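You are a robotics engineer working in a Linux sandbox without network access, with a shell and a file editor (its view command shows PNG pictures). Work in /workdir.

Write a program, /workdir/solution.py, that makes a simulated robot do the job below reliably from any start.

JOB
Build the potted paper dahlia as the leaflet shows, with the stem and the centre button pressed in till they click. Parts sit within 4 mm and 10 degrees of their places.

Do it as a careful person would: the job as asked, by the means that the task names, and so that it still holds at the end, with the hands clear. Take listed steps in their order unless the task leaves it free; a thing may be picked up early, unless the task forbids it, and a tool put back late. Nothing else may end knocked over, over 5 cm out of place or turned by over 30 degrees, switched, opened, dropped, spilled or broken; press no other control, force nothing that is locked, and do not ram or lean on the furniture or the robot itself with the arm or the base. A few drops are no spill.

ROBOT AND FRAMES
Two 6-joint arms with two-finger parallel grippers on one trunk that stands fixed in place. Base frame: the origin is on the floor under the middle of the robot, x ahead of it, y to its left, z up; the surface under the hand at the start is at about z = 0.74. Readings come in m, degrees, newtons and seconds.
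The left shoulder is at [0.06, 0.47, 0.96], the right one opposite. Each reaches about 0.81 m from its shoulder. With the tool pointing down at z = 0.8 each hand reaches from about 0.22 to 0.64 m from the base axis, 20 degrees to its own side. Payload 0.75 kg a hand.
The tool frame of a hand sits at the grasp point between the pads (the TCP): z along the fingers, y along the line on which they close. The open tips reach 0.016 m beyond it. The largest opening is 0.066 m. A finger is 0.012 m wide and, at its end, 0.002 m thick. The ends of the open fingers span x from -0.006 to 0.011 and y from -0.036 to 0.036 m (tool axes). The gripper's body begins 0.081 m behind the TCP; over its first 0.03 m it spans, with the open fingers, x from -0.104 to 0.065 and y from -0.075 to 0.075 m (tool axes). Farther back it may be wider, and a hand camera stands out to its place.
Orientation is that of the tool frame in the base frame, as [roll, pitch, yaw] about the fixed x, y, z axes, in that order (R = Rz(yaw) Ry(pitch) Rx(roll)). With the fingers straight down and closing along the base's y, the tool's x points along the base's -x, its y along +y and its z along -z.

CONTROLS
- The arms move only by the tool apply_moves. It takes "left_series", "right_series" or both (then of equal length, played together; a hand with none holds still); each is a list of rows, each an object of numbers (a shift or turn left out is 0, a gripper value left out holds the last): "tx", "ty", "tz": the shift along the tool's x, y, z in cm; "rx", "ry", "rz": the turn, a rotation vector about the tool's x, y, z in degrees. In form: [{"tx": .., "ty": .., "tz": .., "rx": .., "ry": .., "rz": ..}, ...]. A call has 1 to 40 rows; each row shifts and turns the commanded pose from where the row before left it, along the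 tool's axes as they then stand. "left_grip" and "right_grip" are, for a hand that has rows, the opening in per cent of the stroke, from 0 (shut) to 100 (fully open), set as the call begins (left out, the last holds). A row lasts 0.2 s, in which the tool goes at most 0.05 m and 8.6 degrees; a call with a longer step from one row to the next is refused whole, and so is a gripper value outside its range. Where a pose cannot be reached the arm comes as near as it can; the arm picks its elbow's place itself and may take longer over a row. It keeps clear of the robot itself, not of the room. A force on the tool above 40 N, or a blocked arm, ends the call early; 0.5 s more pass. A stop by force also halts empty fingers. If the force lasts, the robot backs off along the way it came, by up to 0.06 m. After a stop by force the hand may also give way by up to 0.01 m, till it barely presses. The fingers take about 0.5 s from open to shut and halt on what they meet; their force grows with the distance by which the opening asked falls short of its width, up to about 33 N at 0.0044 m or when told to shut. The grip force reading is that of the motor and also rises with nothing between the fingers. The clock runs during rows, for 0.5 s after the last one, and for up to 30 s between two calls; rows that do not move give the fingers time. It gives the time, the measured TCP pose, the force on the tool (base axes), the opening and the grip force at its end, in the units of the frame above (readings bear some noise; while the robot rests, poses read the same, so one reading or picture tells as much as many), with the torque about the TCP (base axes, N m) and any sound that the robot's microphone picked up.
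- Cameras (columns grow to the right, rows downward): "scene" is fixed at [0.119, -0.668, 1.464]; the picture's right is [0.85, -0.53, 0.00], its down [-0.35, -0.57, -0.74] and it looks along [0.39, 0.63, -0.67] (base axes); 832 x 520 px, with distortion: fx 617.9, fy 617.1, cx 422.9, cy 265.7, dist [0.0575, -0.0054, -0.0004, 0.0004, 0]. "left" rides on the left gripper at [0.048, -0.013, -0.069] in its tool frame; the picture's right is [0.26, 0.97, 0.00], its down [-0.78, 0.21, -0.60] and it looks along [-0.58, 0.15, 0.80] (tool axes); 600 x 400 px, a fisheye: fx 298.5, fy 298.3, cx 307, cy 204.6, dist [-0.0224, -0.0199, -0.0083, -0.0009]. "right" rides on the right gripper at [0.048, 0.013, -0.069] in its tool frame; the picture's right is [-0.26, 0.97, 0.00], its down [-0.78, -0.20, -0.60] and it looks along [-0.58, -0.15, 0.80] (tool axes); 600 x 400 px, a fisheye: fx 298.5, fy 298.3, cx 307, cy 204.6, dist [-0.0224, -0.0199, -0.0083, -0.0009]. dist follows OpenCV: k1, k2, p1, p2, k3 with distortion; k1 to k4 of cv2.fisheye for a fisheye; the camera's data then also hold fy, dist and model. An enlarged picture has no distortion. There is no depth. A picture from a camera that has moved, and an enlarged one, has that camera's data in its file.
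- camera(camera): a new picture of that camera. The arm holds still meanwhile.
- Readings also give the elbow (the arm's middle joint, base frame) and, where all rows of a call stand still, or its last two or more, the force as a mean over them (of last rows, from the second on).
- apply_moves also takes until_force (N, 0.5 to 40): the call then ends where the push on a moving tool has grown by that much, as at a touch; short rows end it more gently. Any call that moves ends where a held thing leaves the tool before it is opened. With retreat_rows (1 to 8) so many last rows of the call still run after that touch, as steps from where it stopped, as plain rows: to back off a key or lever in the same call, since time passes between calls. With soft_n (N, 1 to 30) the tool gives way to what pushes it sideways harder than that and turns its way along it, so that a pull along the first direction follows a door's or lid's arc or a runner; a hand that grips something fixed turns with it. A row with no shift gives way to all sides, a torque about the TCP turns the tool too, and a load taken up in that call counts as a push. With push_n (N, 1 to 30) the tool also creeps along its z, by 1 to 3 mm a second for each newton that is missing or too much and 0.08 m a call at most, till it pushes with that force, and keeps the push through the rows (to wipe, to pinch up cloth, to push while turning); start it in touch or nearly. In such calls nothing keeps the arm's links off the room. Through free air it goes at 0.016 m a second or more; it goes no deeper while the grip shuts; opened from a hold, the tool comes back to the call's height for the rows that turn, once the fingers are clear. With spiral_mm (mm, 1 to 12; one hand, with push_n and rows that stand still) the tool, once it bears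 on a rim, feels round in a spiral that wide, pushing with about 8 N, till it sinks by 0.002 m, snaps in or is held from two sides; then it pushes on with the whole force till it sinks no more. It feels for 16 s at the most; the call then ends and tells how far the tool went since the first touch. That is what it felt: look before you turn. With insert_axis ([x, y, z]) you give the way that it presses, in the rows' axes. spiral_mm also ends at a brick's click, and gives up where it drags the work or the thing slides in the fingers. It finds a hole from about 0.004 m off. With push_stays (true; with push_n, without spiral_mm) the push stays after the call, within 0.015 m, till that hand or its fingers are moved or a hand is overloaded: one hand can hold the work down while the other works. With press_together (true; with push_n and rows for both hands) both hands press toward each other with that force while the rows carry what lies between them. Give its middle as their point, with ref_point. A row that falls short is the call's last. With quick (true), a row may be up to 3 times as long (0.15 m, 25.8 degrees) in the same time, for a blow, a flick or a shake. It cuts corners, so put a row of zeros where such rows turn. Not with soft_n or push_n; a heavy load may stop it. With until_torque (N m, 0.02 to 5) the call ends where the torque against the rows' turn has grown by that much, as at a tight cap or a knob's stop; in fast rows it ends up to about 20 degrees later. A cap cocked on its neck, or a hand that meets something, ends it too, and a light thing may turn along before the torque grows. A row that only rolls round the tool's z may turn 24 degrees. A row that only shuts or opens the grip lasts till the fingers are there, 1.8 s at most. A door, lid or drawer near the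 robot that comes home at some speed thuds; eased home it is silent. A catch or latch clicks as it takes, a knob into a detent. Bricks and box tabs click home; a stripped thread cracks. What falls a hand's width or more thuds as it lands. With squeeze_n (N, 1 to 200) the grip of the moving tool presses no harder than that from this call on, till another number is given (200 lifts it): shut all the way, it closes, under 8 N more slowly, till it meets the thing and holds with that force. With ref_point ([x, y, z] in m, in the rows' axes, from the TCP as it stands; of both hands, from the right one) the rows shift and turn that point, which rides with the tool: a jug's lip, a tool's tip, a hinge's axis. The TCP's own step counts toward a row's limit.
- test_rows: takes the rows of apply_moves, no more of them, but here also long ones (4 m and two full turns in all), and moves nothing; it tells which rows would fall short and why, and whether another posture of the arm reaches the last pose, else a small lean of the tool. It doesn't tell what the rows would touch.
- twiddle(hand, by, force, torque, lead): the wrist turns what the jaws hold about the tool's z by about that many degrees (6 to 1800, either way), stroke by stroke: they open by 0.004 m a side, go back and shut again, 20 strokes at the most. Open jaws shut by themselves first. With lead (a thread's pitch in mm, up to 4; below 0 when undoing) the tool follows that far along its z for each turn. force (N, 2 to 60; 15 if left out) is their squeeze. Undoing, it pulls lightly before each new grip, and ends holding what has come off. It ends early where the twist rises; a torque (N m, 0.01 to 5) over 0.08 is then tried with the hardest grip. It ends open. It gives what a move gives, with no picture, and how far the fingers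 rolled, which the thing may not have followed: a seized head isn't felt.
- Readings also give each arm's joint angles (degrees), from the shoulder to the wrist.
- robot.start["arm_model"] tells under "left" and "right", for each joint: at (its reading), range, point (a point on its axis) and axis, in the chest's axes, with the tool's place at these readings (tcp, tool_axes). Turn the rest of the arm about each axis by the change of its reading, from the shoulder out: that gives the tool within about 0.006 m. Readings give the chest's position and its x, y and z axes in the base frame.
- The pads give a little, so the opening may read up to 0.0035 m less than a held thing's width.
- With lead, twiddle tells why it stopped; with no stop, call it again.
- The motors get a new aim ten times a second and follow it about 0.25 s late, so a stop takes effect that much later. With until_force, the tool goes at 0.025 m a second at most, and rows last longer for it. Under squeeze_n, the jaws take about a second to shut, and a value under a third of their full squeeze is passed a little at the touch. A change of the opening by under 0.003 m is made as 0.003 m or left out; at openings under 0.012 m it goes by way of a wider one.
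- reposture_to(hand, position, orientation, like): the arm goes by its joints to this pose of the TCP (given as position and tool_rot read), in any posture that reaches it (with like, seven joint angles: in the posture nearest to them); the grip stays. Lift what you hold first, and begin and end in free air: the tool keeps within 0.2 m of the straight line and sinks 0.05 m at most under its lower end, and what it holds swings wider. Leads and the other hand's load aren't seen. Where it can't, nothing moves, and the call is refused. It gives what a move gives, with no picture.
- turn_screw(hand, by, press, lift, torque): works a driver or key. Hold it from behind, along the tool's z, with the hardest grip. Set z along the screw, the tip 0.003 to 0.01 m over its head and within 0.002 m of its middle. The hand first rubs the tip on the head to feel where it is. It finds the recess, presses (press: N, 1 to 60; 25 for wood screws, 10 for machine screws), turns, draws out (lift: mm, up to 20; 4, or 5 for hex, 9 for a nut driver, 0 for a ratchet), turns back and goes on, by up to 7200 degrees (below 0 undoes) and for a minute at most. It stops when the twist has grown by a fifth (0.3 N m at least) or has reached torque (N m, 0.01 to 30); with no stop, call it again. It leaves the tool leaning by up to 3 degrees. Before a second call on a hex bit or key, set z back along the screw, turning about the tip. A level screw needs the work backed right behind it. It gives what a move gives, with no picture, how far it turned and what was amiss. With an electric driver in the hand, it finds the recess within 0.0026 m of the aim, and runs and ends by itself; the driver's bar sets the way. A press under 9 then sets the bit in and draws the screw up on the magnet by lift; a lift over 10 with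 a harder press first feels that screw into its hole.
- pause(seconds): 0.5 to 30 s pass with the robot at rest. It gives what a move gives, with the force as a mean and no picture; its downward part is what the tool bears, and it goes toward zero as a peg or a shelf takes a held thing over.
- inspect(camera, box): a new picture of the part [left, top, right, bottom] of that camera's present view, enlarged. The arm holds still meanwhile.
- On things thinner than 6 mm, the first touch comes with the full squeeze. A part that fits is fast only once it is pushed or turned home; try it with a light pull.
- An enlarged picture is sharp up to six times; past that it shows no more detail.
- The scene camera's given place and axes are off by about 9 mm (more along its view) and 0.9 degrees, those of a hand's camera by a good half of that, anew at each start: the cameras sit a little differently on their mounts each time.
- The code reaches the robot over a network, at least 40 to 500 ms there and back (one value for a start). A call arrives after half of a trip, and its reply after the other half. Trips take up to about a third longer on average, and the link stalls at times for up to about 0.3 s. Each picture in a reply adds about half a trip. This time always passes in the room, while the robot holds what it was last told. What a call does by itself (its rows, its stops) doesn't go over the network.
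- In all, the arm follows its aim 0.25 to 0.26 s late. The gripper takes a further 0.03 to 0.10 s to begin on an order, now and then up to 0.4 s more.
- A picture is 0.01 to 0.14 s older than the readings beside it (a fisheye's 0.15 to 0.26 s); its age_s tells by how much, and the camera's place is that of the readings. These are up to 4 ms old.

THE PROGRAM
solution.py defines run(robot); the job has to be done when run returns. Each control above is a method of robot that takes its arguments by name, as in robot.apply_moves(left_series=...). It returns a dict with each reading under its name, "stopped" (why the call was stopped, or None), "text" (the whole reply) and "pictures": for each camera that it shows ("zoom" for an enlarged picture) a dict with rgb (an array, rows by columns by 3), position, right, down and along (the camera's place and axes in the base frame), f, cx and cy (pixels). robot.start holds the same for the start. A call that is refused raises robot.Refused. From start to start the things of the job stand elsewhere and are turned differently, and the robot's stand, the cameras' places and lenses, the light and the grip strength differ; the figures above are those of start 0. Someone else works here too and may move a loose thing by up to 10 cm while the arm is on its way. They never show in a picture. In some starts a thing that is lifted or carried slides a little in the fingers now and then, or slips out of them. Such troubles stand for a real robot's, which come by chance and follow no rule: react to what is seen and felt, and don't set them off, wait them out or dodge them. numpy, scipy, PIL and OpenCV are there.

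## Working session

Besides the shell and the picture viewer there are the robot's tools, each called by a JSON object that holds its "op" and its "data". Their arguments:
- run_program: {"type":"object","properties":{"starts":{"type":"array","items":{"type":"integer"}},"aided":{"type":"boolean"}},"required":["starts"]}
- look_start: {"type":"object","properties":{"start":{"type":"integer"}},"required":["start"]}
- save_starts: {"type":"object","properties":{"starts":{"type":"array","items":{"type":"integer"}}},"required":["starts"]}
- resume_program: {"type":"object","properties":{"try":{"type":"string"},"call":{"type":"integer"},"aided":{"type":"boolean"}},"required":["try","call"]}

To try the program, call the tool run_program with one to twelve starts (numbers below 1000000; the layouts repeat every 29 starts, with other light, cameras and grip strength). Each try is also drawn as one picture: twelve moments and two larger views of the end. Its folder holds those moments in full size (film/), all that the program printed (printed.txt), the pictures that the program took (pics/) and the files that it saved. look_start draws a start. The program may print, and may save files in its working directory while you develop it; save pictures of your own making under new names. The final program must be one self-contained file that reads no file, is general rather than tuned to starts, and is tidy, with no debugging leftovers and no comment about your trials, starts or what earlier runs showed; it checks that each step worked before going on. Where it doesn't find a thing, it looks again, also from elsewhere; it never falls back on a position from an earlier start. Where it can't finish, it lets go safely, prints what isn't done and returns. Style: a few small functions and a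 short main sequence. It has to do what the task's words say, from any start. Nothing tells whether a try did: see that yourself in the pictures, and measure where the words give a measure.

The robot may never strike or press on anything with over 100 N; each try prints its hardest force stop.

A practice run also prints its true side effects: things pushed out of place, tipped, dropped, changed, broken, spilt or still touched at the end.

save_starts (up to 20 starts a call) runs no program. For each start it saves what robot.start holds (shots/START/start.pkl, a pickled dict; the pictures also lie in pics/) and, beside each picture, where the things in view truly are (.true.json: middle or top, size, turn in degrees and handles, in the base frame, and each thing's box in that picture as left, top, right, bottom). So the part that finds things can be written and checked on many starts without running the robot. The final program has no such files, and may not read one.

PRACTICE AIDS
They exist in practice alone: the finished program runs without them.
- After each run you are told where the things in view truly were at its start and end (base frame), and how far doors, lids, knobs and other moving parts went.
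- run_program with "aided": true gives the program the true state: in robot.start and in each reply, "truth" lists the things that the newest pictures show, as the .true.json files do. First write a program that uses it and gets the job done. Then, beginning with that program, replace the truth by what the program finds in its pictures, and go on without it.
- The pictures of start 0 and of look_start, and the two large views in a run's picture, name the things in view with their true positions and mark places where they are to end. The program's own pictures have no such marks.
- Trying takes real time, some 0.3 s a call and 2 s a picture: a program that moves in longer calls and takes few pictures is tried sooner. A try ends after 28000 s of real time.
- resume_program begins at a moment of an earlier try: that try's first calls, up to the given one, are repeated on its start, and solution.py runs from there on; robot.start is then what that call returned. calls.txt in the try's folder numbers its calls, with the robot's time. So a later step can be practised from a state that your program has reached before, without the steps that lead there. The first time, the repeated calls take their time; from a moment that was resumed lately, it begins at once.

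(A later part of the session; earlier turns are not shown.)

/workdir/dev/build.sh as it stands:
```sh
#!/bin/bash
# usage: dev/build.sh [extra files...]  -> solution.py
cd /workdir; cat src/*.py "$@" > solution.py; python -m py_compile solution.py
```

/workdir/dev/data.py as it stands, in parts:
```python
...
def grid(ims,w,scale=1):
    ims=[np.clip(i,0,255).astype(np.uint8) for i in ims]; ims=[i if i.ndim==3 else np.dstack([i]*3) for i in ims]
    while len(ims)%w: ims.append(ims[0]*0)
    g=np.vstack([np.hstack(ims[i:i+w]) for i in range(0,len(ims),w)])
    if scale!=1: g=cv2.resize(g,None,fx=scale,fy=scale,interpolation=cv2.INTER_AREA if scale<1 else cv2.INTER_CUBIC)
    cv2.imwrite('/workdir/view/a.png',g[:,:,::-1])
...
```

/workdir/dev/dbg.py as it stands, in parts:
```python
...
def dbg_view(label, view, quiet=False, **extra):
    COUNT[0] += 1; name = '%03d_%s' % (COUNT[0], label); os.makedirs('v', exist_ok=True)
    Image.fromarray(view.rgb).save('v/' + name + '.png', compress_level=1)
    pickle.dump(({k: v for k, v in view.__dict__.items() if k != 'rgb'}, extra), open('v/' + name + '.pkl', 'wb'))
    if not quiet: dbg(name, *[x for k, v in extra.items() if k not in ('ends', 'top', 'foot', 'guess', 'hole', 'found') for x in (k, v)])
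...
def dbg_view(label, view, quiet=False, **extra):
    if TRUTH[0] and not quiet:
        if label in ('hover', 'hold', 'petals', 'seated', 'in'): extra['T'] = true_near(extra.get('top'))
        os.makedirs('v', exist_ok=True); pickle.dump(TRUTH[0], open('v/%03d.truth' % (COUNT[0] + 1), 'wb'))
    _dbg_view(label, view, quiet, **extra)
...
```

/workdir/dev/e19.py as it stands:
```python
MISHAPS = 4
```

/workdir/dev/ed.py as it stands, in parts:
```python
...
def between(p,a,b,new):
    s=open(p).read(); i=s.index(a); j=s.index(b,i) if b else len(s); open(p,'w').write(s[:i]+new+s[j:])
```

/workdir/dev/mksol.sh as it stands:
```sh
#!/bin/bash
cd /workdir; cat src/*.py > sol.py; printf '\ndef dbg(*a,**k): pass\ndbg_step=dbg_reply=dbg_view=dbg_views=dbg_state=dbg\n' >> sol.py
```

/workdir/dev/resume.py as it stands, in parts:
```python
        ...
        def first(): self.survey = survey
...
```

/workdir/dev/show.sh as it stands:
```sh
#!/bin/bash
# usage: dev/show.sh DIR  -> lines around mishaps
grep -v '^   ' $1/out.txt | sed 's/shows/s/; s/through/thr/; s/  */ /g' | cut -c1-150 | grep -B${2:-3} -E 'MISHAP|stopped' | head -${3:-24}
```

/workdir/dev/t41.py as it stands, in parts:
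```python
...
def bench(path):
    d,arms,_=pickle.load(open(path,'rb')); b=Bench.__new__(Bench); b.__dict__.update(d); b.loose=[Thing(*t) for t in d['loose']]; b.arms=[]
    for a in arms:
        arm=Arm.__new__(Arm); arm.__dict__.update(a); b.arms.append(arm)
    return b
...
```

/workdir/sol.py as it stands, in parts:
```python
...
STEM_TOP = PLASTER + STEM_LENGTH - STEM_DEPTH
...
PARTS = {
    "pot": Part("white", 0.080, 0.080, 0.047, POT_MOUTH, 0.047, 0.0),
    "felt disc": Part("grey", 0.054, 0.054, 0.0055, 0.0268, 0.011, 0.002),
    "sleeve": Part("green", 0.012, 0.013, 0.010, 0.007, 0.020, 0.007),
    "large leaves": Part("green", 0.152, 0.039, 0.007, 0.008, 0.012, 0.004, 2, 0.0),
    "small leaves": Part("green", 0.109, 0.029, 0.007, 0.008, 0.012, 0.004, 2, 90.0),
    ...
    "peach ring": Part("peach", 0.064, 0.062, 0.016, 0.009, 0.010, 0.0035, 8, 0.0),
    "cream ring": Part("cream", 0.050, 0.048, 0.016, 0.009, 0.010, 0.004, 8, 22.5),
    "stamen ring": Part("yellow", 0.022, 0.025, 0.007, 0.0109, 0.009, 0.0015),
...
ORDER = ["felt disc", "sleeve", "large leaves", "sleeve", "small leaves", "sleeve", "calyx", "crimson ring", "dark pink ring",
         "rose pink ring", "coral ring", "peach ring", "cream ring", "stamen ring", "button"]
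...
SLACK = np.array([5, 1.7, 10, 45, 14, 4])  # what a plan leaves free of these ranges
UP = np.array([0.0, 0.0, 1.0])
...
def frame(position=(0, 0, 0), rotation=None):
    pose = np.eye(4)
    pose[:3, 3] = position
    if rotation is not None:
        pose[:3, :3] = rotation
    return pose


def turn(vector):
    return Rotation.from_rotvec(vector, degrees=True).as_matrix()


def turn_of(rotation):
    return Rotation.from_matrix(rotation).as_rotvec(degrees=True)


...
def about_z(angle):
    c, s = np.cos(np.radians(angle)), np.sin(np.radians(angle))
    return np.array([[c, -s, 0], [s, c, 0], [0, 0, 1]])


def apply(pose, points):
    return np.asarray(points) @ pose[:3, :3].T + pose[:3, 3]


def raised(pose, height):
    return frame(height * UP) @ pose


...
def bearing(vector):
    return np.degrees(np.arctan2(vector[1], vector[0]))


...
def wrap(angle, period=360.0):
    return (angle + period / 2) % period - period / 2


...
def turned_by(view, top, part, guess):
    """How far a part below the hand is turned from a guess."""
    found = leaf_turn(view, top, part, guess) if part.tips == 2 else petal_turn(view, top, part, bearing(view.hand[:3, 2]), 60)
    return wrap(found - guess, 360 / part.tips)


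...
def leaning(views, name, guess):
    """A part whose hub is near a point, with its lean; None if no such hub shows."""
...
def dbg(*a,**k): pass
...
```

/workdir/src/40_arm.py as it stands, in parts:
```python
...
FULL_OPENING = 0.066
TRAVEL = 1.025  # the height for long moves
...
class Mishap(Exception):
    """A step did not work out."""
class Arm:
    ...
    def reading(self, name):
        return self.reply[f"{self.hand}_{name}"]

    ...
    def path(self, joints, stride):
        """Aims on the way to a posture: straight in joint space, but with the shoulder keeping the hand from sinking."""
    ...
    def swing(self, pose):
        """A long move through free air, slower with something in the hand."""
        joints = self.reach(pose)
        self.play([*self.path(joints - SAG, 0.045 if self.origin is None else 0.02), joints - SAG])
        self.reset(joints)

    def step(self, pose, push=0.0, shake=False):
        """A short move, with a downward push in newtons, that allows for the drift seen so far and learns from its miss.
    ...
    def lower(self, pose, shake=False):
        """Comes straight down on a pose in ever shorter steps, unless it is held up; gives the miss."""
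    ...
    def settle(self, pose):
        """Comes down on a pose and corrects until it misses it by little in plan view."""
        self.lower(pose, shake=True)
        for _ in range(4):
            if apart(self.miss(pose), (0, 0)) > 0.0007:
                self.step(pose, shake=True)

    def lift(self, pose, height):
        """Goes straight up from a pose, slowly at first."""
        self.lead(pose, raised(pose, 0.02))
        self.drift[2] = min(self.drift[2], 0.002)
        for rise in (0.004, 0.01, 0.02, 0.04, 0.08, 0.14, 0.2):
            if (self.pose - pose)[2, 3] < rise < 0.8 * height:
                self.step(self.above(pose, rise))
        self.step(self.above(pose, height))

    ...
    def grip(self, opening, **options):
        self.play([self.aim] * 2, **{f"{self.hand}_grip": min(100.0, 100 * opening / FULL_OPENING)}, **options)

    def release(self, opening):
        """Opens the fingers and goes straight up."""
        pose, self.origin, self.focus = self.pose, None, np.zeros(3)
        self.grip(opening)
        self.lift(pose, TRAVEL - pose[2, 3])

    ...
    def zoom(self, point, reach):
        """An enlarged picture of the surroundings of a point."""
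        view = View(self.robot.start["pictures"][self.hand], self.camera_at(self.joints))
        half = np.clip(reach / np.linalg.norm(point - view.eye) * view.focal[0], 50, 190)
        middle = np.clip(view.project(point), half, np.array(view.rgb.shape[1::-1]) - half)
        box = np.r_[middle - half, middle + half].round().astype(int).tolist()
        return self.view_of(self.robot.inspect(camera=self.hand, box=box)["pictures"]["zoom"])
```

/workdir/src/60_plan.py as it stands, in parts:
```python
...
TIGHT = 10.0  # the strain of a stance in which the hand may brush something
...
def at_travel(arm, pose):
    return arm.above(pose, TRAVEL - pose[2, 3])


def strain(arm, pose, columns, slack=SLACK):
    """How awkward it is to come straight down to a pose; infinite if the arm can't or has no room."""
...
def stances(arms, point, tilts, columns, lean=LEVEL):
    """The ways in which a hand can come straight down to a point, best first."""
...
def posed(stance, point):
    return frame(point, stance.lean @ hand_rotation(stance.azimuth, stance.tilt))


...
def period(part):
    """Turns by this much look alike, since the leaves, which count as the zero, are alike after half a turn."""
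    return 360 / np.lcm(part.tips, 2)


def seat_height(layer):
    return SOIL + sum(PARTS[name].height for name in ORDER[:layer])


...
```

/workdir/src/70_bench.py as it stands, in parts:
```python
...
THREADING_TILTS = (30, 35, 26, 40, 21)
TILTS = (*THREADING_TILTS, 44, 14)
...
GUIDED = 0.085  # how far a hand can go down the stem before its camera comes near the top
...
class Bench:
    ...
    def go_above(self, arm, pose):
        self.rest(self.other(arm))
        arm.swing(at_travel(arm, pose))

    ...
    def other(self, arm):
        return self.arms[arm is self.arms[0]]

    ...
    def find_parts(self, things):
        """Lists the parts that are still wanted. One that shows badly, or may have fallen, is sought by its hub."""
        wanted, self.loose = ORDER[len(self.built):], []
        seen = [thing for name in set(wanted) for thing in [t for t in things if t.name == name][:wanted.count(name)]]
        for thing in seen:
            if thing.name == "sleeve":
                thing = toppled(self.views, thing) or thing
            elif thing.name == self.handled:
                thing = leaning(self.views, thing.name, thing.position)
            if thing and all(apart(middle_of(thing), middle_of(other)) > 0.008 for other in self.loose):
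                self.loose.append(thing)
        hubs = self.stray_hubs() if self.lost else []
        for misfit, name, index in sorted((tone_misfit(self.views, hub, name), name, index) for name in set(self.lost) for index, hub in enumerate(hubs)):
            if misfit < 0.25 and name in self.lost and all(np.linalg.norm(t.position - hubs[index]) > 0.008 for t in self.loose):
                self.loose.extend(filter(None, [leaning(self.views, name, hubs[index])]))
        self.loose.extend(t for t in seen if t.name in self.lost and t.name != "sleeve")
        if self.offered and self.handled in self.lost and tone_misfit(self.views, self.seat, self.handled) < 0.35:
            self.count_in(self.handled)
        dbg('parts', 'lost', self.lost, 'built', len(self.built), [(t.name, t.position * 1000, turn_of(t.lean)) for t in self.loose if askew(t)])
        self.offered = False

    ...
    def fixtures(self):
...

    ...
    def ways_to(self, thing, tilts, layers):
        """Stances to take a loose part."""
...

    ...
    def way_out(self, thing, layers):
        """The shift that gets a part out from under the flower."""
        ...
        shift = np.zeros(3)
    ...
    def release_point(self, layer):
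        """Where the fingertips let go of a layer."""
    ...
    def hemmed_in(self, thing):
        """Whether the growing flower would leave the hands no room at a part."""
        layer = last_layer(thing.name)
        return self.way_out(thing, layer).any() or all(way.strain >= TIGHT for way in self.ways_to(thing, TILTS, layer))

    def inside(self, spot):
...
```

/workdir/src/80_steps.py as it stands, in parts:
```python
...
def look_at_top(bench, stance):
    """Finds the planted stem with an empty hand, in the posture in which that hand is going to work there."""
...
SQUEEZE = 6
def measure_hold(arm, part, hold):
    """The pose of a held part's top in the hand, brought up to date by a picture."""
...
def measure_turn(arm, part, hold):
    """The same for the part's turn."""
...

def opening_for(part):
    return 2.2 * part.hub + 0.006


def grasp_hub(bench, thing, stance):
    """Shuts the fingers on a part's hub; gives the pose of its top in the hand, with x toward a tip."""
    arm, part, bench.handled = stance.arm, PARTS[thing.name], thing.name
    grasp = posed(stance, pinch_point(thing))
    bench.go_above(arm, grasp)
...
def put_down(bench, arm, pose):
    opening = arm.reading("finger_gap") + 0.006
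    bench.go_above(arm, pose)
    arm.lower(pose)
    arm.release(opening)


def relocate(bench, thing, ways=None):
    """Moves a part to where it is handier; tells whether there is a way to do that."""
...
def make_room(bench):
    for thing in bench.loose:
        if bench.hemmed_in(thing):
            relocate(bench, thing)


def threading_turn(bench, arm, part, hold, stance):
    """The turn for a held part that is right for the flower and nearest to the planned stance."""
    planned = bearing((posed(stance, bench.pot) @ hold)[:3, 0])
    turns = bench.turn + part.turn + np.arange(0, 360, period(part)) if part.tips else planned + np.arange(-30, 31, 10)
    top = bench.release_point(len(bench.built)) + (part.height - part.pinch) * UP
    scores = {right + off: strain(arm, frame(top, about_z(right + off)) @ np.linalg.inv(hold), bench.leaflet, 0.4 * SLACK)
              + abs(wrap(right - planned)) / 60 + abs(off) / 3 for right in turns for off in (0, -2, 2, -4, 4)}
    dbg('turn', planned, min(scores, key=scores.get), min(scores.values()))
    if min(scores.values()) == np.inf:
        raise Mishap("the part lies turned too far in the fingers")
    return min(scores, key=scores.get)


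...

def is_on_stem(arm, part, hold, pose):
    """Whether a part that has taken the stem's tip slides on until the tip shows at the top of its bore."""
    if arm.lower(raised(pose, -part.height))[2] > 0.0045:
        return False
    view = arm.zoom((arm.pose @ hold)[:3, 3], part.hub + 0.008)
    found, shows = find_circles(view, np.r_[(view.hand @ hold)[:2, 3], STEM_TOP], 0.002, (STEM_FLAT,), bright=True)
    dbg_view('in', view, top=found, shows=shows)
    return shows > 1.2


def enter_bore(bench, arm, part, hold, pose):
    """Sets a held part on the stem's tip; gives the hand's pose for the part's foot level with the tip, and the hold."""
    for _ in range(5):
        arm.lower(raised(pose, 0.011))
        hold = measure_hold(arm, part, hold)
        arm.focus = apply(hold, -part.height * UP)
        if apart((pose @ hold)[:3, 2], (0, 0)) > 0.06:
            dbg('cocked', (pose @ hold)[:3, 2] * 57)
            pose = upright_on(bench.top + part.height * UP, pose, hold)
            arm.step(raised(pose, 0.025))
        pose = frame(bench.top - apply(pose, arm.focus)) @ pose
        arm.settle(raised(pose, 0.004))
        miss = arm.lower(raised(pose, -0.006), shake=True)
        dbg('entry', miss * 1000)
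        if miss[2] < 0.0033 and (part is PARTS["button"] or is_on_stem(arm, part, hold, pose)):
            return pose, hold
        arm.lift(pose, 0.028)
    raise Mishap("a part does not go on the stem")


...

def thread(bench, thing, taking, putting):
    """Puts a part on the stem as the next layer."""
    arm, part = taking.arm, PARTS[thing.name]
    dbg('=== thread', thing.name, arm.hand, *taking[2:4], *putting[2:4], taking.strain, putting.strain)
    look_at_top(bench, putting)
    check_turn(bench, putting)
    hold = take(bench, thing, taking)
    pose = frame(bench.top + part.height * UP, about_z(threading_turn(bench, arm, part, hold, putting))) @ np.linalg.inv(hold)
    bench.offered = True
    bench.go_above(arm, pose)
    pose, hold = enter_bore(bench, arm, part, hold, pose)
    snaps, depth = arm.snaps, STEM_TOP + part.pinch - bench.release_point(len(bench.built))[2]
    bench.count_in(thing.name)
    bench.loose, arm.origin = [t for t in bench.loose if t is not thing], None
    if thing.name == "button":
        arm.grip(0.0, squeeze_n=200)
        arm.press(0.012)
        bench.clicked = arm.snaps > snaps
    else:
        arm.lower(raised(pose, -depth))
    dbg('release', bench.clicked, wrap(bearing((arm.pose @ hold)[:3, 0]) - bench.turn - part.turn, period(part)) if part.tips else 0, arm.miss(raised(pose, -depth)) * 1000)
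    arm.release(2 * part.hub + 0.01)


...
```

```bash
cd /workdir && for s in 29 37 33 36 35 41 42; do echo "== $s"; grep -A16 'thread cream' runs/033_start$s/out.txt | grep -E 'hover|gripped|hold|petals|entry|_in|release|seated cream|name cream ring turn' | sed 's/  */ /g; s/name //; s/T TRUE//; s/shows//; s/through//; s/moved \[[^]]*\]//; s/cream ring//; s/cream//; s/^[0-9]* [0-9]*_//' | cut -c1-100 | grep -v 'hover' | head -8; done
```

```text
== 29
1844 gripped 0.0174 [ 1.83 -1.78 1.82]
hold  1.792  1.287  at [ 3.51 0.27 -1.08]   [371 122 785] yaw -11.0 tilt 1
petals turn -9.683 off -2.123   [371 122 785] yaw -11.0 tilt 1
hold  1.905  1.261  at [1.68 0.43 0.14]   [351 -49 999] yaw -2.0 tilt 2
1885 entry [ 1.21 -0.04 0.9 ]
in  1.484   [352 -50 981] yaw -1.0 tilt 7
1894 release True 0.3255 [-0.28 0.23 -0.95]
seated  turn 111 off -22.33   [352 -51 955] yaw -2.0 tilt 0
== 37
1741 gripped 0.0163 [ 0.68 -1.44 0.85]
hold  1.72  1.086  at [ 3.19 0.31 -3.51]   [497 144 784] yaw -160.0 tilt 1
petals turn -20.73 off -4.748   [497 144 784] yaw -160.0 tilt 1
hold  1.809  0.8997  at [ 3.46 0.23 -3.96]   [ 380 92 1000] yaw -142.0 tilt 1
1773 entry [-0.17 -0.04 0.99]
in  1.492   [380 93 978] yaw -142.0 tilt 1
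1782 release True -0.2606 [ 0.23 -0.29 0.7 ]
seated  turn 82.5 off 18.8   [380 92 955] yaw -124.0 tilt 0
== 33
1750 gripped 0.0173 [ 1.84 -1.2 1.83]
hold  1.752  1.15  at [ 1.84 0.4 -2.24]   [467 115 782] yaw -90.0 tilt 1
petals turn 1.464 off -2.695   [467 115 782] yaw -90.0 tilt 1
hold  1.944  0.8284  at [ 1.85 0.33 -2.32]   [445 -54 998] yaw -67.0 tilt 1
1785 entry [0.62 0.47 2.42]
in  1.488   [446 -54 979] yaw -67.0 tilt 1
1794 release True 0.02159 [ 0.09 0.52 -0.86]
seated  turn 67.5 off -5.632   [446 -53 955] yaw -74.0 tilt 0
== 36
2088 gripped 0.0168 [ 1.85 -1.5 1.23]
hold  1.843  0.9552  at [ 2.54 0.34 -2.51]   [405 269 787] yaw -156.0 tilt 1
petals turn 18.86 off 6.041   [405 269 787] yaw -156.0 tilt 1
hold  1.926  0.8229  at [ 3.79 0.21 -2.88]   [ 395 152 1000] yaw -138.0 tilt 1
2131 entry [ 2.52 -1.6 4.85]
hold  1.958  0.8486  at [ 3.67 0.24 -2.63]   [395 153 998] yaw -138.0 tilt 2
2156 entry [-0.2 0.4 0.41]
in  1.493   [395 154 978] yaw -138.0 tilt 2
== 35
1668 gripped 0.0165 [0.03 1.72 1.35]
hold  1.718  1.176  at [ 1.47 -0.11 -1.86]   [ 287 -105 785] yaw 136.0 tilt 1
petals turn 8.335 off -7.304   [ 287 -105 785] yaw 136.0 tilt 1
hold  1.828  0.781  at [ 1.5 -0.14 -1.94]   [445 -24 999] yaw 112.0 tilt 1
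1705 entry [ 0.48 -0.71 -1.26]
in  1.484   [445 -25 980] yaw 112.0 tilt 1
1713 release True -0.09638 [ 0.27 -0.77 -1.72]
seated  turn 67.5 off -2.365   [445 -25 955] yaw 111.0 tilt 0
== 41
1573 gripped 0.0162 [ 0.94 -1.89 1.55]
hold  1.766  1.171  at [ 3.93 0.21 -2.35]   [404 151 784] yaw 12.0 tilt 1
petals turn 15.07 off -4.034   [404 151 784] yaw 12.0 tilt 1
hold  1.975  1.235  at [ 4.01 0.14 -2.66]   [423 -31 998] yaw 40.0 tilt 1
1607 entry [-0.71 -0.09 -1.18]
in  1.476   [422 -31 975] yaw 40.0 tilt 1
1614 release True -0.4107 [-0.17 -0.9 0.69]
seated  turn 84 off 3.23   [421 -32 955] yaw 41.0 tilt 0
== 42
2069 gripped 0.0172 [ 2.04 -2.09 1.83]
hold  1.746  0.966  at [ 4.34 0.2 -3.26]   [447 209 783] yaw -152.0 tilt 2
petals turn -7.139 off -9.779   [447 208 784] yaw -152.0 tilt 2
hold  2.006  0.9474  at [ 2.95 0.18 -0.5 ]   [476 76 990] yaw -128.0 tilt 1
2110 entry [-0.56 0.47 -0.52]
in  1.489   [476 75 979] yaw -129.0 tilt 8
2119 release True -0.146 [ 0.8 -0.28 0.57]
seated  turn 186.5 off 0.1411   [477 75 955] yaw -128.0 tilt 0
```

```bash
cd /workdir && cat > dev/t42.py <<'E'
import sys,re,glob,numpy as np
np.set_printoptions(precision=2,suppress=True,linewidth=200)
R=[]
for d in sys.argv[1:]:
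    resets=np.array([float(l.split()[1]) for l in open(d+'/calls.txt') if 'reposture' in l])
    S=[]
    for l in open(d+'/steps.txt'):
        p=l.replace('[',' ').replace(']',' ').replace(',',' ').split(); S.append([float(p[0]),*map(float,p[2:9]),p[1]=='r'])
    S=np.array(S)
    for l in open(d+'/out.txt'):
        m=re.search(r'=== thread (.*?) (left|right) (\S+) \S+ (\S+)',l)
        if m: name,az=m[1],float(m[4])
        m=re.search(r'^(\d+) release',l)
        if m and name!='button':
            t=int(m[1]); i=np.searchsorted(S[:,0],t+0.6); j=np.searchsorted(S[:,0],resets[resets<t].max())
            drift=0.3*S[j:i,2:5].sum(0); c,s=np.cos(np.radians(az)),np.sin(np.radians(az)); M=np.array([[c,s,0],[-s,c,0],[0,0,1]])
            R.append([M@drift,*(S[i:i+4,2:5]@M.T),[S[i,-1],0,0]])
R=np.array(R); print(len(R))
for k in range(1,5):
    print('step',k,'mean',R[:,k].mean(0),'sd',R[:,k].std(0),'max',abs(R[:,k]).max(0),'slope on drift',[round(np.polyfit(R[:,0,a],R[:,k,a],1)[0],2) for a in range(3)])
print('drift',R[:,0].mean(0),R[:,0].std(0))
E
python dev/t42.py runs/033_start* | sed 's/np.float64//g'; awk '$1>1778 && $1<1790' runs/033_start37/steps.txt
```

```text
110
step 1 mean [-0.71 -0.02 -2.31] sd [0.91 1.01 2.6 ] max [ 3.92  2.96 10.49] slope on drift [(-0.76), (-0.53), (-1.16)]
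step 2 mean [-0.6   0.04 -2.89] sd [0.83 1.03 2.31] max [2.71 3.06 8.93] slope on drift [(-0.63), (-0.53), (-0.44)]
step 3 mean [-0.5  -0.05 -2.3 ] sd [0.78 1.04 1.65] max [2.83 3.03 6.49] slope on drift [(-0.64), (-0.52), (0.03)]
step 4 mean [-0.38 -0.19 -1.31] sd [0.73 1.05 1.63] max [2.37 2.69 5.69] slope on drift [(-0.49), (-0.56), (-0.28)]
drift [0.48 0.11 0.26] [0.94 1.42 1.43]
1778.1 l 962.3 [0.06 0.12 0.5 ] [ 0.08 -0.05 -0.27] [-0.5, -0.7, 2.1] 0.0163
1778.9 l 959.8 [-0.23  0.28  0.48] [-0.01 -0.15 -0.24] [0.9, -0.2, 2.9] 0.0163
1779.8 l 958.1 [ 0.32 -0.09  0.29] [ 0.07 -0.04 -0.3 ] [-0.6, 0.6, 1.8] 0.0163
1780.7 l 956.4 [-0.27  0.12  0.39] [ 0.08 -0.12 -0.36] [0.3, 0.1, 1.2] 0.0163
1781.5 l 954.8 [ 0.23 -0.29  0.7 ] [ 0.08 -0.12 -0.26] [-0.7, -0.5, 2.7] 0.0163
1783.9 l 959.5 [ 1.07  0.3  -0.9 ] [ 0.   -0.02  0.32] [1.7, -0.9, -2.8] 0.0281
1784.8 l 965.5 [ 1.04  0.31 -1.53] [ 0.03 -0.11  0.3 ] [-0.2, -0.3, -3.0] 0.0281
1785.7 l 975.5 [ 1.44  0.23 -0.59] [ 0.06 -0.13  0.36] [1.5, -1.2, -2.4] 0.0281
1786.8 l 995.5 [ 0.35  0.25 -0.89] [ 0.09 -0.16  0.58] [1.2, 0.0, -3.0] 0.0281
1787.8 l 1025.0 [-1.2  -0.9   1.31] [-0.17 -0.16  0.09] [2.0, -0.6, -1.9] 0.0281
```

```bash
cd /workdir && cat > dev/t43.py <<'E'
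# turn in hand at pick -> at the stem -> seated (true), and measured seated offsets
import sys,re
for d in sys.argv[1:]:
    row=[];last=None
    for l in open(d+'/out.txt'):
        m=re.search(r'_in .*TRUE (\w+) .* yaw (\S+)',l)
        if m: last=(m[1],float(m[2]))
        m=re.search(r'_seated name (\w+).* off (\S+) .*TRUE (\w+) .* yaw (\S+)',l)
        if m and last and last[0]==m[3]==m[1]:
            row.append('%s %+.0f(%+.0f)'%(m[1][:3],(float(m[4])-last[1]+180)%360-180,float(m[2]))); last=None
    print(d[5:],' '.join(row))
E
python dev/t43.py runs/033_start*; grep -v '^   ' runs/033_start31/out.txt | awk '$1>1700' | grep -vE 'side|_top' | sed 's/  */ /g; s/name //; s/T TRUE//; s/shows//; s/through//; s/array//g' | cut -c1-150 | head -50
```

```text
033_start29 lar +0(+0) sma -1(-3) cal +0(+17) cri +0(+0) dar +0(+1) ros +0(-1) cor +2(+1) pea -2(-3) cre -1(-22)
033_start31 lar +16(+16) sma +1(-0) cal -2(-2) cri -2(-4) dar +1(+4) cor +3(+3) pea -1(-2) cre -7(-9)
033_start33 lar +0(+0) sma +0(+0) cal +2(-1) cri +1(+0) dar +0(+1) ros +0(+1) cor +0(-0) pea +0(-0) cre -7(-6)
033_start35 lar +0(+0) sma +0(+0) cal +0(-6) cri +0(+0) dar +0(-1) ros +0(-0) cor -3(-2) pea +1(+0) cre -1(-2)
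033_start36 lar +0(-2) sma +1(+2) cal +0(-15) cri -1(-1) dar +0(-0) ros +1(+1) cor +0(-1) pea +0(+4) cre -12(-5)
033_start37 lar +0(+0) sma +0(-2) cal -1(+2) cri +1(-1) dar +0(-1) ros +0(+0) cor +1(+0) pea -1(-1) cre +18(+19)
033_start41 lar +0(-0) sma +1(+0) cal +0(+4) cri +0(+0) dar +0(+0) ros +0(-0) cor +1(+2) pea +0(-0) cre +1(+3)
033_start42 lar +0(+14) sma -1(-1) cal -1(+1) cri +1(-1) dar +0(-1) ros +4(+4) cor -3(-5) pea +0(-3) cre +1(+0)
1711 release True 0 [ 0.54 0.55 -0.07]
1721 === thread calyx left 25.69 30 0.07076 30 0.2032 0.1625
1728 107_seated large leaves turn 167.5 off -0.5  large [509 81 827] yaw -14.0 tilt 0
1758 108_hover calyx  2.247 off [-0.16 -1.35 1.81]  calyx [607 278 746] yaw -97.0 tilt 0
1772 gripped 0.017 [ 1.22 -0.48 0.85]
1777 109_hold  2.072  1.721 moved [ 3.82 0.55 -0.04] at [ 8.24 0.34 -3.54]  calyx [604 281 780] yaw -86.0 tilt 1
1777 110_petals turn -24.64 off 11.65  calyx [604 281 780] yaw -86.0 tilt 1
1787 turn -38.77 311 0.1704
1801 111_hold  2.064  1.525 moved [-0.1 0.06 0.79] at [ 8.53 0.28 -4.28]  calyx [507 79 994] yaw -122.0 tilt 1
1821 entry [0.35 0.44 1.38]
1826 112_in  1.49  calyx [506 79 971] yaw -122.0 tilt 1
1839 release True -0.01329 [ 0.65 -0.01 0.29]
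1849 === thread crimson ring left -98.69 30 -69.94 30 0.6082 0.0125
1864 114_seated large leaves turn 167 off 0.5  large [509 81 827] yaw -14.0 tilt 0
1866 115_seated calyx turn 167.5 off -2.464  calyx [508 79 891] yaw -124.0 tilt 0
1896 116_hover crimson ring  2.365 off [-0.2 1.5 0. ]  crimson [344 320 745] yaw -101.0 tilt 0
1910 gripped 0.0176 [ 1.54 -0.28 1.44]
1916 117_hold  2.111  1.311 moved [ 0.98 -0.99 -0.4 ] at [ 5.94 0.33 -3.72]  crimson [337 321 783] yaw -101.0 tilt 1
1916 118_petals turn -10.49 off 0.3438  crimson [338 321 783] yaw -102.0 tilt 1
1926 turn 18.59 377.5 0.01812
1941 119_hold  2.255  1.223 moved [0.02 0.1 0.56] at [ 6.15 0.26 -4.25]  crimson [507 81 992] yaw -76.0 tilt 1
1955 entry [-0.51 0.16 0.02]
1957 120_in  1.493  crimson [508 81 973] yaw -76.0 tilt 1
1969 release True -0.2829 [ 0.73 -0.29 0.24]
1979 === relocate dark pink ring right 58.13 30 0.0125 [ 0.34 -0.02 0.75] 105.3 30
2018 121_hover dark pink ring  2.314 off [-0.61 -1.44 0.97]  dark [ 610 -178 746] yaw 134.0 tilt 0
2032 gripped 0.017 [ 1.01 -0.25 0.7 ]
2037 122_hold  2.05  1.209 moved [ 0.74 -0.76 -0.45] at [ 4.9 0.12 -4.5 ]  dark [ 604 -180 779] yaw 132.0 tilt 1
2037 123_petals turn 14.2 off -1.338  dark [ 605 -180 779] yaw 132.0 tilt 1
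2085 === thread dark pink ring left -98.88 30 -66.87 30 0.3438 0.025
2100 125_seated crimson ring turn 167.5 off -4.321  crimson [509 81 901] yaw -78.0 tilt 0
2129 126_hover dark pink ring  2.3 off [-5.04 -0.4 -0.1 ]  dark [337 -32 746] yaw 178.0 tilt 0
2144 gripped 0.0173 [ 0.15 -1.62 1.16]
2149 127_hold  2.088  1.314 moved [-0.14 -1.26 -0.65] at [ 4.83 0.25 -3.79]  dark [333 -27 781] yaw 179.0 tilt 1
2149 128_petals turn 60.02 off 0.3445  dark [333 -27 781] yaw 179.0 tilt 1
2159 turn 92.25 452.5 0.004183
2172 129_hold  2.189  0.909 moved [-0.06 0.02 0.26] at [ 4.93 0.29 -4.04]  dark [507 81 993] yaw -149.0 tilt 1
2187 entry [0.34 0.04 3.55]
2200 130_hold  2.109  0.8412 moved [-0.09 -0.03 -0.64] at [ 4.6 0.4 -3.5]  dark [508 82 995] yaw -147.0 tilt 4
2216 entry [-0.2 0.11 -0.66]
2218 131_in  1.492  dark [507 81 976] yaw -147.0 tilt 5
2230 release True 0.1312 [0.95 0.14 0.43]
2240 === thread rose pink ring left -83.71 35 -69.86 35 0.6093 0.3458
2247 133_seated dark pink ring turn 182.5 off 3.764  dark [509 81 913] yaw -146.0 tilt 0
2277 134_hover rose pink ring  2.289 off [-0.9 0.69 -0.09]  rose [ 341 -178 748] yaw -28.0 tilt 0
2291 gripped 0.017 [ 0.68 -0.14 1.69]
2296 135_hold  2.038  1.208 moved [ 0.59 -1.53 0.93] at [ 6.78 0.25 -2.9 ]  rose [ 339 -174 777] yaw -17.0 tilt 2
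2296 136_petals turn 9.396 off 10.41  rose [ 340 -174 778] yaw -17.0 tilt 2
2307 turn 33.29 383.5 0.1631
2321 137_hold  2.067  1.137 moved [-0.01 0.38 -4.86] at [3.69 0.14 0.87]  rose [507 82 988] yaw -14.0 tilt 2
```

```bash
cd /workdir && grep -v '^   ' runs/033_start31/out.txt | awk '$1>2320' | grep -vE 'side|_top|petals| turn [-0-9]* [0-9.]* [0-9.]*$' | sed 's/  */ /g; s/name //; s/T TRUE//; s/shows//; s/through//; s/array//g' | cut -c1-150 | grep -vE '^2[45][0-9][0-9] ' | head -50; dev/show.sh runs/033_start31 3 14
```

```text
2321 137_hold  2.067  1.137 moved [-0.01 0.38 -4.86] at [3.69 0.14 0.87]  rose [507 82 988] yaw -14.0 tilt 2
2329 REPLY stopped in row 3 (left hand): the held thing left the tool; the commanded pose is now the measured one None
2330 MISHAP the left arm was stopped
2606 162_hover coral ring  2.332 off [-0.07 -1.22 1.11]  coral [498 292 749] yaw 83.0 tilt 0
2621 gripped 0.0173 [ 2.65 -1.59 1.42]
2626 163_hold  1.886  1.19 moved [ 3.26 -1.3 -0.98] at [ 5.12 0.27 -2.47]  coral [493 294 784] yaw 88.0 tilt 1
2636 turn -26.97 329.5 0.05877
2651 165_hold  2.107  1.361 moved [-0.02 -0.06 0.15] at [ 5.19 0.33 -2.61]  coral [507 80 997] yaw 41.0 tilt 1
2665 entry [0.83 0.37 0.07]
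2667 166_in  1.485  coral [507 82 975] yaw 41.0 tilt 1
2677 release True 0.4375 [0.58 0.07 1.11]
2686 === relocate peach ring right 66.13 30 0.025 [ 0.34 -0.02 0.75] 105.3 30
2727 167_hover peach ring  2.244 off [-0.53 -1.22 0.7 ]  peach [581 -48 749] yaw 8.0 tilt 0
2741 gripped 0.0166 [0.59 0.15 1.15]
2746 168_hold  1.847  1.12 moved [ 0.11 -1.07 -0.27] at [ 3.61 0.11 -3.74]  peach [577 -51 780] yaw -1.0 tilt 2
2794 === thread peach ring left -98.9 30 -60.95 30 0.3353 0.1
2814 171_seated coral ring turn 185.5 off 3.357  coral [509 80 935] yaw 44.0 tilt 0
2843 172_hover peach ring  2.347 off [-2.01 2.28 -0.23]  peach [340 -30 749] yaw 36.0 tilt 0
2857 gripped 0.0173 [ 0.81 -1.28 1.61]
2862 173_hold  1.969  1.013 moved [ 0.48 -0.75 -0.02] at [ 4.27 0.33 -3.16]  peach [337 -23 782] yaw 38.0 tilt 1
2872 turn 76.25 437.5 0.02079
2886 175_hold  2.082  0.9563 moved [-0.05 0.03 0.7 ] at [ 4.58 0.35 -3.79]  peach [507 82 996] yaw 76.0 tilt 0
2901 entry [0.68 0.32 1.21]
2905 176_in  1.485  peach [507 82 976] yaw 77.0 tilt 1
2914 release True -0.1669 [0.16 0.22 0.38]
2923 === thread cream ring left -94.71 30 -69.89 30 0.4513 0.0125
2930 178_seated peach ring turn 167.5 off -1.653  peach [508 80 946] yaw 76.0 tilt 0
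2960 179_hover cream ring  2.377 off [0.04 1.19 0.89]  cream [416 240 749] yaw 118.0 tilt 0
2975 gripped 0.0163 [ 2.83 -1.21 1.88]
2980 180_hold  1.682  1.148 moved [ 2.41 -1.52 -0.98] at [ 4.1 0.3 -1.33]  cream [411 243 786] yaw 107.0 tilt 1
2990 turn -3.507 370 0.2251
3004 182_hold  1.993  0.9719 moved [-0.05 0.15 1.11] at [ 4.53 0.23 -2.36]  cream [507 82 996] yaw 144.0 tilt 1
3020 entry [ 0.34 -0.38 0.55]
3024 183_in  1.401  cream [506 82 974] yaw 144.0 tilt 1
3031 release True -0.4205 [ 0.01 -0.08 -0.28]
3040 === thread stamen ring left -10.44 30 -11.89 30 1.053 0.0125
3055 185_seated cream ring turn 190 off -9.416  cream [508 81 956] yaw 137.0 tilt 0
3084 turned (np.float64(-11.940896339695499), 30) 0.0163 [-0.45 0.74 1.84]
3098 187_seated cream ring turn 190 off 14.54  cream [508 81 956] yaw 158.0 tilt 0
3128 turned (np.float64(-11.940896339695499), 30) 0.0163 [ 0.99 -0.43 -0.5 ]
3150 MISHAP the stem's top is not in its place
105 === relocate cream ring left -28.56 26 12.57 [0.41 0.25 0.75] -97.15 26
163 019_hover name cream ring s 2.209 off [ 0.97 -1.55 1.97] T TRUE cream [617 52 749] yaw -164.0 tilt 0
168 gripped 0 [ 5.55 -2. 27.04]
168 MISHAP the fingers missed the cream ring
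--
654 === thread felt disc left -105.2 30 -70.23 30 0.1625 0.0125
665 047_top s 1.35 off [-6. 10.4 0. ]
692 048_hover name felt disc s 0.08889 off [3.58 1.53 0.79] T TRUE felt [383 -6 745] yaw -105.0 tilt 0
692 MISHAP the felt disc is not in its place
--
2296 136_petals turn 9.396 off 10.41 T TRUE rose [ 340 -174 778] yaw -17.0 tilt 2
2307 turn 33.29 383.5 0.1631
2321 137_hold s 2.067 thr 1.137 moved [-0.01 0.38 -4.86] at [3.69 0.14 0.87] T TRUE rose [507 82 988] yaw -14.0 tilt 2
2329 REPLY stopped in row 3 (left hand): the held thing left the tool; the commanded pose is now the measured one None
```

```bash
cd /workdir && awk '$1>3118 && $1<3160' runs/033_start31/steps.txt | cut -c1-110; tail -12 runs/033_start31/calls.txt | tr '\n' ';'; grep -v '^   ' runs/033_start31/out.txt | awk '$1>3128' | cut -c1-150; awk '$1>160 && $1<172' runs/033_start31/steps.txt; python - <<'E'
import sys,re,glob; sys.path.insert(0,'dev'); from t32 import *
fs=sorted(glob.glob('runs/033_start31/v/18[5-9]*png'))+['runs/033_start31/v/019_hover.png']
print(fs); grid([pic(f) for f in fs],5)
E
```

```text
3118.7 l 955.9 [ 0.88 -0.05 -0.39] [-0.17 -0.2   0.17] [1.4, -1.4, 3.6] 0.025
3120.3 l 954.2 [1.24 0.07 0.96] [ 0.09 -0.37 -0.19] [1.1, 0.2, 3.1] 0.0246
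3122.1 l 953.0 [1.92 0.37 1.92] [ 0.1  -0.58 -0.1 ] [3.4, -2.6, 6.2] 0.0246
3126.0 l 954.0 [-0.01  0.27 -1.36] [ 0.   -0.1   0.05] [-1.6, 0.8, 2.9] 0.0163
3127.3 l 954.0 [ 1.02 -0.51 -1.48] [ 0.19 -0.38  0.51] [3.5, -3.1, 5.6] 0.0163
3128.4 l 954.0 [ 0.99 -0.43 -1.5 ] [ 0.19 -0.37  0.41] [3.4, -2.5, 5.8] 0.0163
3136.1 l 956.5 [-1.64  0.69 -1.64] [0.08 0.4  0.04] [1.9, -1.9, -2.9] 0.0237
3137.2 l 962.5 [-2.85  1.64 -4.47] [0.44 0.82 0.27] [-0.3, 0.6, -5.4] 0.0243
3138.3 l 972.5 [-1.04  1.01 -2.21] [0.37 0.56 0.15] [0.8, 0.2, -4.1] 0.025
3139.7 l 992.5 [-0.79 -0.39  0.66] [ 0.11  0.38 -0.08] [0.4, -0.6, -2.5] 0.025
3141.1 l 1025.0 [-1.45 -1.36  4.25] [-0.16  0.34 -0.37] [-0.3, 1.9, -1.7] 0.025
1884 3137.2 s apply_moves;1885 3138.3 s apply_moves;1886 3139.7 s apply_moves;1887 3141.1 s apply_moves;1888 3142.4 s apply_moves;1889 3143.5 s reposture_to;1890 3149.7 s apply_moves;1891 3150.1 s inspect;1892 3151.5 s reposture_to;1893 3152.8 s reposture_to;1894 3156.0 s apply_moves;1895 3157.2 s reposture_to;3150 188_top shows 0.7138 off [-6.9 15.1  0. ]
3150 MISHAP the stem's top is not in its place
161.7 l 772.1 [ 1.01 -0.71  5.77] [ 0.11  0.18 -0.13] [-2.2, 1.5, 2.8] 0.0259
163.4 l 770.0 [-1.3   1.97 -3.28] [ 0.54  0.54 -0.05] [-9.7, 6.5, 0.9] 0.0259
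165.9 l 759.9 [ 5.19 -1.36 15.27] [-0.48 -0.77 -0.04] [-10.2, 8.4, 3.6] 0.0259
['runs/033_start31/v/185_seated.png', 'runs/033_start31/v/186_top.png', 'runs/033_start31/v/187_seated.png', 'runs/033_start31/v/188_top.png', 'runs/033_start31/v/019_hover.png']
```

View /workdir/view/a.png

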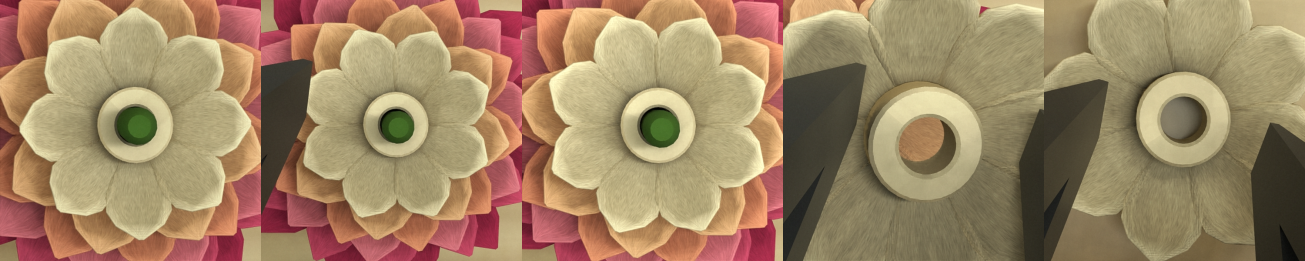

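```bash
cd /workdir && python - <<'E'
import sys; sys.path.insert(0,'dev'); from ed import *
sub('src/40_arm.py',('        self.drift[2] = min(self.drift[2], 0.002)\n','        self.drift = self.drift * (0.35, 0.35, 0.0)  # most of it came from friction on the way down\n'))
sub('src/80_steps.py',
('''def opening_for(part):
    return 2.2 * part.hub + 0.006
''','''def opening_for(part):
    return 2.2 * part.hub + 0.006


def let_go(arm, part):
    """Opens the fingers by little, since they would wedge in a cup of petals."""
    arm.release(2 * part.hub + (0.012 if part is PARTS["button"] else 0.0045))
'''),
('''    opening = arm.reading("finger_gap") + 0.006
''','''    opening = arm.reading("finger_gap") + 0.0055
'''),
('''    for thing in bench.loose:
        if bench.hemmed_in(thing):
            relocate(bench, thing)
''','''    """Moves parts that the flower would hem in; before the stem is planted, only those that it would make hard to get at."""
    for thing in bench.loose:
        if bench.hemmed_in(thing) and (bench.planted or bench.effort(thing, 0) > max(TIGHT, bench.effort(thing, None))):
            relocate(bench, thing)
'''),
('''    pose = frame(bench.top + part.height * UP, about_z(threading_turn(bench, arm, part, hold, putting))) @ np.linalg.inv(hold)
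    bench.offered = True
    bench.go_above(arm, pose)
    pose, hold = enter_bore(bench, arm, part, hold, pose)
''','''    bench.offered = True
    pose, hold = enter_bore(bench, putting, part, hold)
'''),
('''arm.miss(raised(pose, -depth)) * 1000)
    arm.release(2 * part.hub + 0.01)''','''arm.miss(raised(pose, -depth)) * 1000)
    let_go(arm, part)'''))
between('src/80_steps.py','def threading_turn(','def is_on_stem(','''def bring(bench, stance, part, hold):
    """Carries a held part above the stem, in that turn of the leaflet's which is nearest to the planned stance;
    gives the hand's pose for its foot level with the stem's tip."""
    planned = bearing((posed(stance, bench.pot) @ hold)[:3, 0])
    turns = bench.turn + part.turn + np.arange(0, 360, period(part)) if part.tips else planned + np.arange(-30, 31, 10)
    top = bench.release_point(len(bench.built)) + (part.height - part.pinch) * UP
    scores = {right + off: strain(stance.arm, frame(top, about_z(right + off)) @ np.linalg.inv(hold), bench.leaflet, 0.4 * SLACK)
              + abs(wrap(right - planned)) / 60 + abs(off) / 3 for right in turns for off in (0, -2, 2, -4, 4)}
    dbg('turn', planned, min(scores, key=scores.get), min(scores.values()))
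    if min(scores.values()) == np.inf:
        raise Mishap("the part lies turned too far in the fingers")
    pose = frame(bench.top + part.height * UP, about_z(min(scores, key=scores.get))) @ np.linalg.inv(hold)
    bench.go_above(stance.arm, pose)
    return pose


''')
between('src/80_steps.py','def enter_bore(','def thread(','''def enter_bore(bench, stance, part, hold):
    """Sets a held part on the stem's tip; gives the hand's pose for the part's foot level with the tip, and the hold."""
    arm, planned = stance.arm, hold
    pose = bring(bench, stance, part, hold)
    for _ in range(6):
        arm.lower(raised(pose, 0.011))
        hold = measure_turn(arm, part, measure_hold(arm, part, hold))
        arm.focus = apply(hold, -part.height * UP)
        if np.linalg.norm(turn_of(planned[:3, :3].T @ hold[:3, :3])) > 4:
            dbg('shifted', turn_of(planned[:3, :3].T @ hold[:3, :3]))
            arm.lift(pose, TRAVEL - pose[2, 3])
            pose, planned = bring(bench, stance, part, hold), hold
        pose = frame(bench.top - apply(pose, arm.focus)) @ pose
        arm.settle(raised(pose, 0.004))
        miss = arm.lower(raised(pose, -0.006), shake=True)
        dbg('entry', miss * 1000)
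        if miss[2] < 0.0033 and (part is PARTS["button"] or is_on_stem(arm, part, hold, pose)):
            return pose, hold
        arm.lift(pose, 0.028)
    raise Mishap("a part does not go on the stem")


def layer_turn(bench, arm, layer, lifted=0.0):
    """How far a layer is turned from the leaflet's turn."""
    part, top = PARTS[ORDER[layer]], np.r_[bench.pot[:2], seat_height(layer + 1) + lifted]
    view = arm.zoom(top, 0.6 * part.length)
    off = wrap(turned_by(view, top, part, bench.turn + part.turn), period(part))
    dbg_view('seated', view, top=top, name=ORDER[layer], turn=bench.turn + part.turn, off=off)
    return off


def turn_layer(bench, arm, layer):
    """Takes the top layer by its hub again, from the side if it lies far below the stem's tip, lifts it a little and turns it right."""
    part, columns = PARTS[ORDER[layer]], np.vstack([bench.fixtures(), *map(footprint, bench.loose)])
    point = np.r_[bench.pot[:2], seat_height(layer) + part.pinch + 0.002]
    deep = point[2] < STEM_TOP - GUIDED - 0.005
    ways = stances([arm], point, (55, 62) if deep else THREADING_TILTS, columns)
    ways = [way for way in ways if sum(other.tilt == way.tilt and abs(other.azimuth - way.azimuth) < 20 for other in ways) > 12] or ways
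    if ways:
        start = posed(ways[0], point)
        arm.swing(at_travel(arm, start))
        arm.grip(opening_for(part) + (0.006 if deep else -0.002))
        arm.lower(start, shake=True)
        arm.grip(0.0, squeeze_n=SQUEEZE)
        start = arm.pose
        arm.lift(start, 0.006)
        off = layer_turn(bench, arm, layer, (arm.pose - start)[2, 3])
        end = frame(point, about_z(-off)) @ frame(-point) @ start
        arm.step(raised(end, 0.007))
        arm.lower(raised(end, 0.002), shake=True)
        dbg('turned', ways[0][2:4], arm.reading('finger_gap'), arm.miss(end) * 1000)
        let_go(arm, part)


def check_turn(bench, stance):
    """The large leaves set the flower's turn for as long as they show; a top layer that is off is turned right."""
    layer, leaves = len(bench.built) - 1, ORDER.index("large leaves")
    for _ in range(3 if layer >= leaves else 0):
        stance.arm.grip(FULL_OPENING)
        if layer < ORDER.index("crimson ring"):
            bench.turn += layer_turn(bench, stance.arm, leaves)
        if layer == leaves or not PARTS[ORDER[layer]].tips or abs(layer_turn(bench, stance.arm, layer)) < 5.5:
            break
        turn_layer(bench, stance.arm, layer)
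        look_at_top(bench, stance)


''')
sub('src/70_bench.py',
('''        return self.way_out(thing, layer).any() or all(way.strain >= TIGHT for way in self.ways_to(thing, TILTS, layer))
''','''        return self.way_out(thing, layer).any() or self.effort(thing, layer) >= TIGHT

    def effort(self, thing, layers):
        return min((way.strain for way in self.ways_to(thing, TILTS, layers)), default=np.inf)
'''),
('''        wanted, self.loose = ORDER[len(self.built):], []
''','''        if any([t.name] == self.built[-1:] != ["sleeve"] and leaning(self.views, t.name, t.position) for t in things):
            self.built = self.built[:-1]  # the top layer has come off again
        wanted, self.loose = ORDER[len(self.built):], []
'''))
E
dev/show.sh runs/033_start42 6 9; dev/show.sh runs/033_start29 5 8; grep -c relocate runs/033_start*/out.txt | tr '\n' ' '; grep -h relocate runs/033_start*/out.txt | awk '{for(i=1;i<=NF;i++) if($i=="left"||$i=="right") if ($(i+3)>2) print}' | cut -c1-100; grep -h '=== thread' runs/033_start*/out.txt | awk '$(NF-1)>2.5 || $NF>2' | cut -c1-100
```

```text
1593 093_seated name rose pink ring turn 164 off 4.245 T TRUE rose [477 74 924] yaw 96.0 tilt 0
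1620 094_hover name coral ring s 2.305 off [-1.06 -1.3 0.72] T TRUE coral [442 317 749] yaw -89.0 tilt 0
1633 gripped 0.0172 [ 1.4 -1.83 1.08]
1638 095_hold s 1.954 thr 1.448 moved [ 1.98 -1.58 0.25] at [ 5.83 0.22 -3.82] T TRUE coral [437 319 787] yaw -90.0 tilt 1
1638 096_petals turn -16.76 off -2.478 T TRUE coral [437 319 787] yaw -90.0 tilt 1
1647 turn -70.73 290 0.0121
1649 REPLY stopped in row 4 (left hand): the held thing left the tool; the commanded pose is now the measured one thud
1650 MISHAP the left arm was stopped
1888 118_in s 1.484 T TRUE cream [352 -50 981] yaw -1.0 tilt 7
1894 release True 0.3255 [-0.28 0.23 -0.95]
1901 === thread stamen ring left -96.97 40 -89.7 40 2.171 0.6792
1906 119_top s 1.403 off [-0.1 0.3 0. ]
1908 120_seated name cream ring turn 111 off -22.33 T TRUE cream [352 -51 955] yaw -2.0 tilt 0
1942 REPLY stopped in row 3 (left hand): the held thing left the tool; the commanded pose is now the measured one None
1944 MISHAP the left arm was stopped
runs/033_start29/out.txt:1 runs/033_start31/out.txt:5 runs/033_start33/out.txt:2 runs/033_start35/out.txt:0 runs/033_start36/out.txt:1 runs/033_start37/out.txt:0 runs/033_start41/out.txt:0 runs/033_start42/out.txt:1 105 === relocate cream ring left -28.56 26 12.57 [0.41 0.25 0.75] -97.15 26
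301 === relocate cream ring left -25.51 30 14.94 [0.41 0.25 0.75] -94.15 30
243 === relocate stamen ring right 31.87 21 2.228 [ 0.56 -0.2   0.75] 69.37 21
```

```bash
cd /workdir && dev/mksol.sh && python - <<'E'
import sys; sys.path.insert(0,'dev'); from t41 import *
for s in (31,33):
    b=bench(f'runs/033_start{s}/state_surveyed.pkl')
    print([(t.name,round(b.effort(t,None),1),round(b.effort(t,0),1)) for t in b.loose if b.hemmed_in(t)])
E
dev/build.sh dev/dbg.py dev/e19.py; sed -i 's/^MISHAPS = 4/MISHAPS = 7/' dev/e19.py; dev/build.sh dev/dbg.py dev/e19.py; python -m pyflakes solution.py 2>&1 | head -5
```

```text
[]
[('stamen ring', np.float64(2.2), np.float64(14.7))]
python3.13: No module named pyflakes
```

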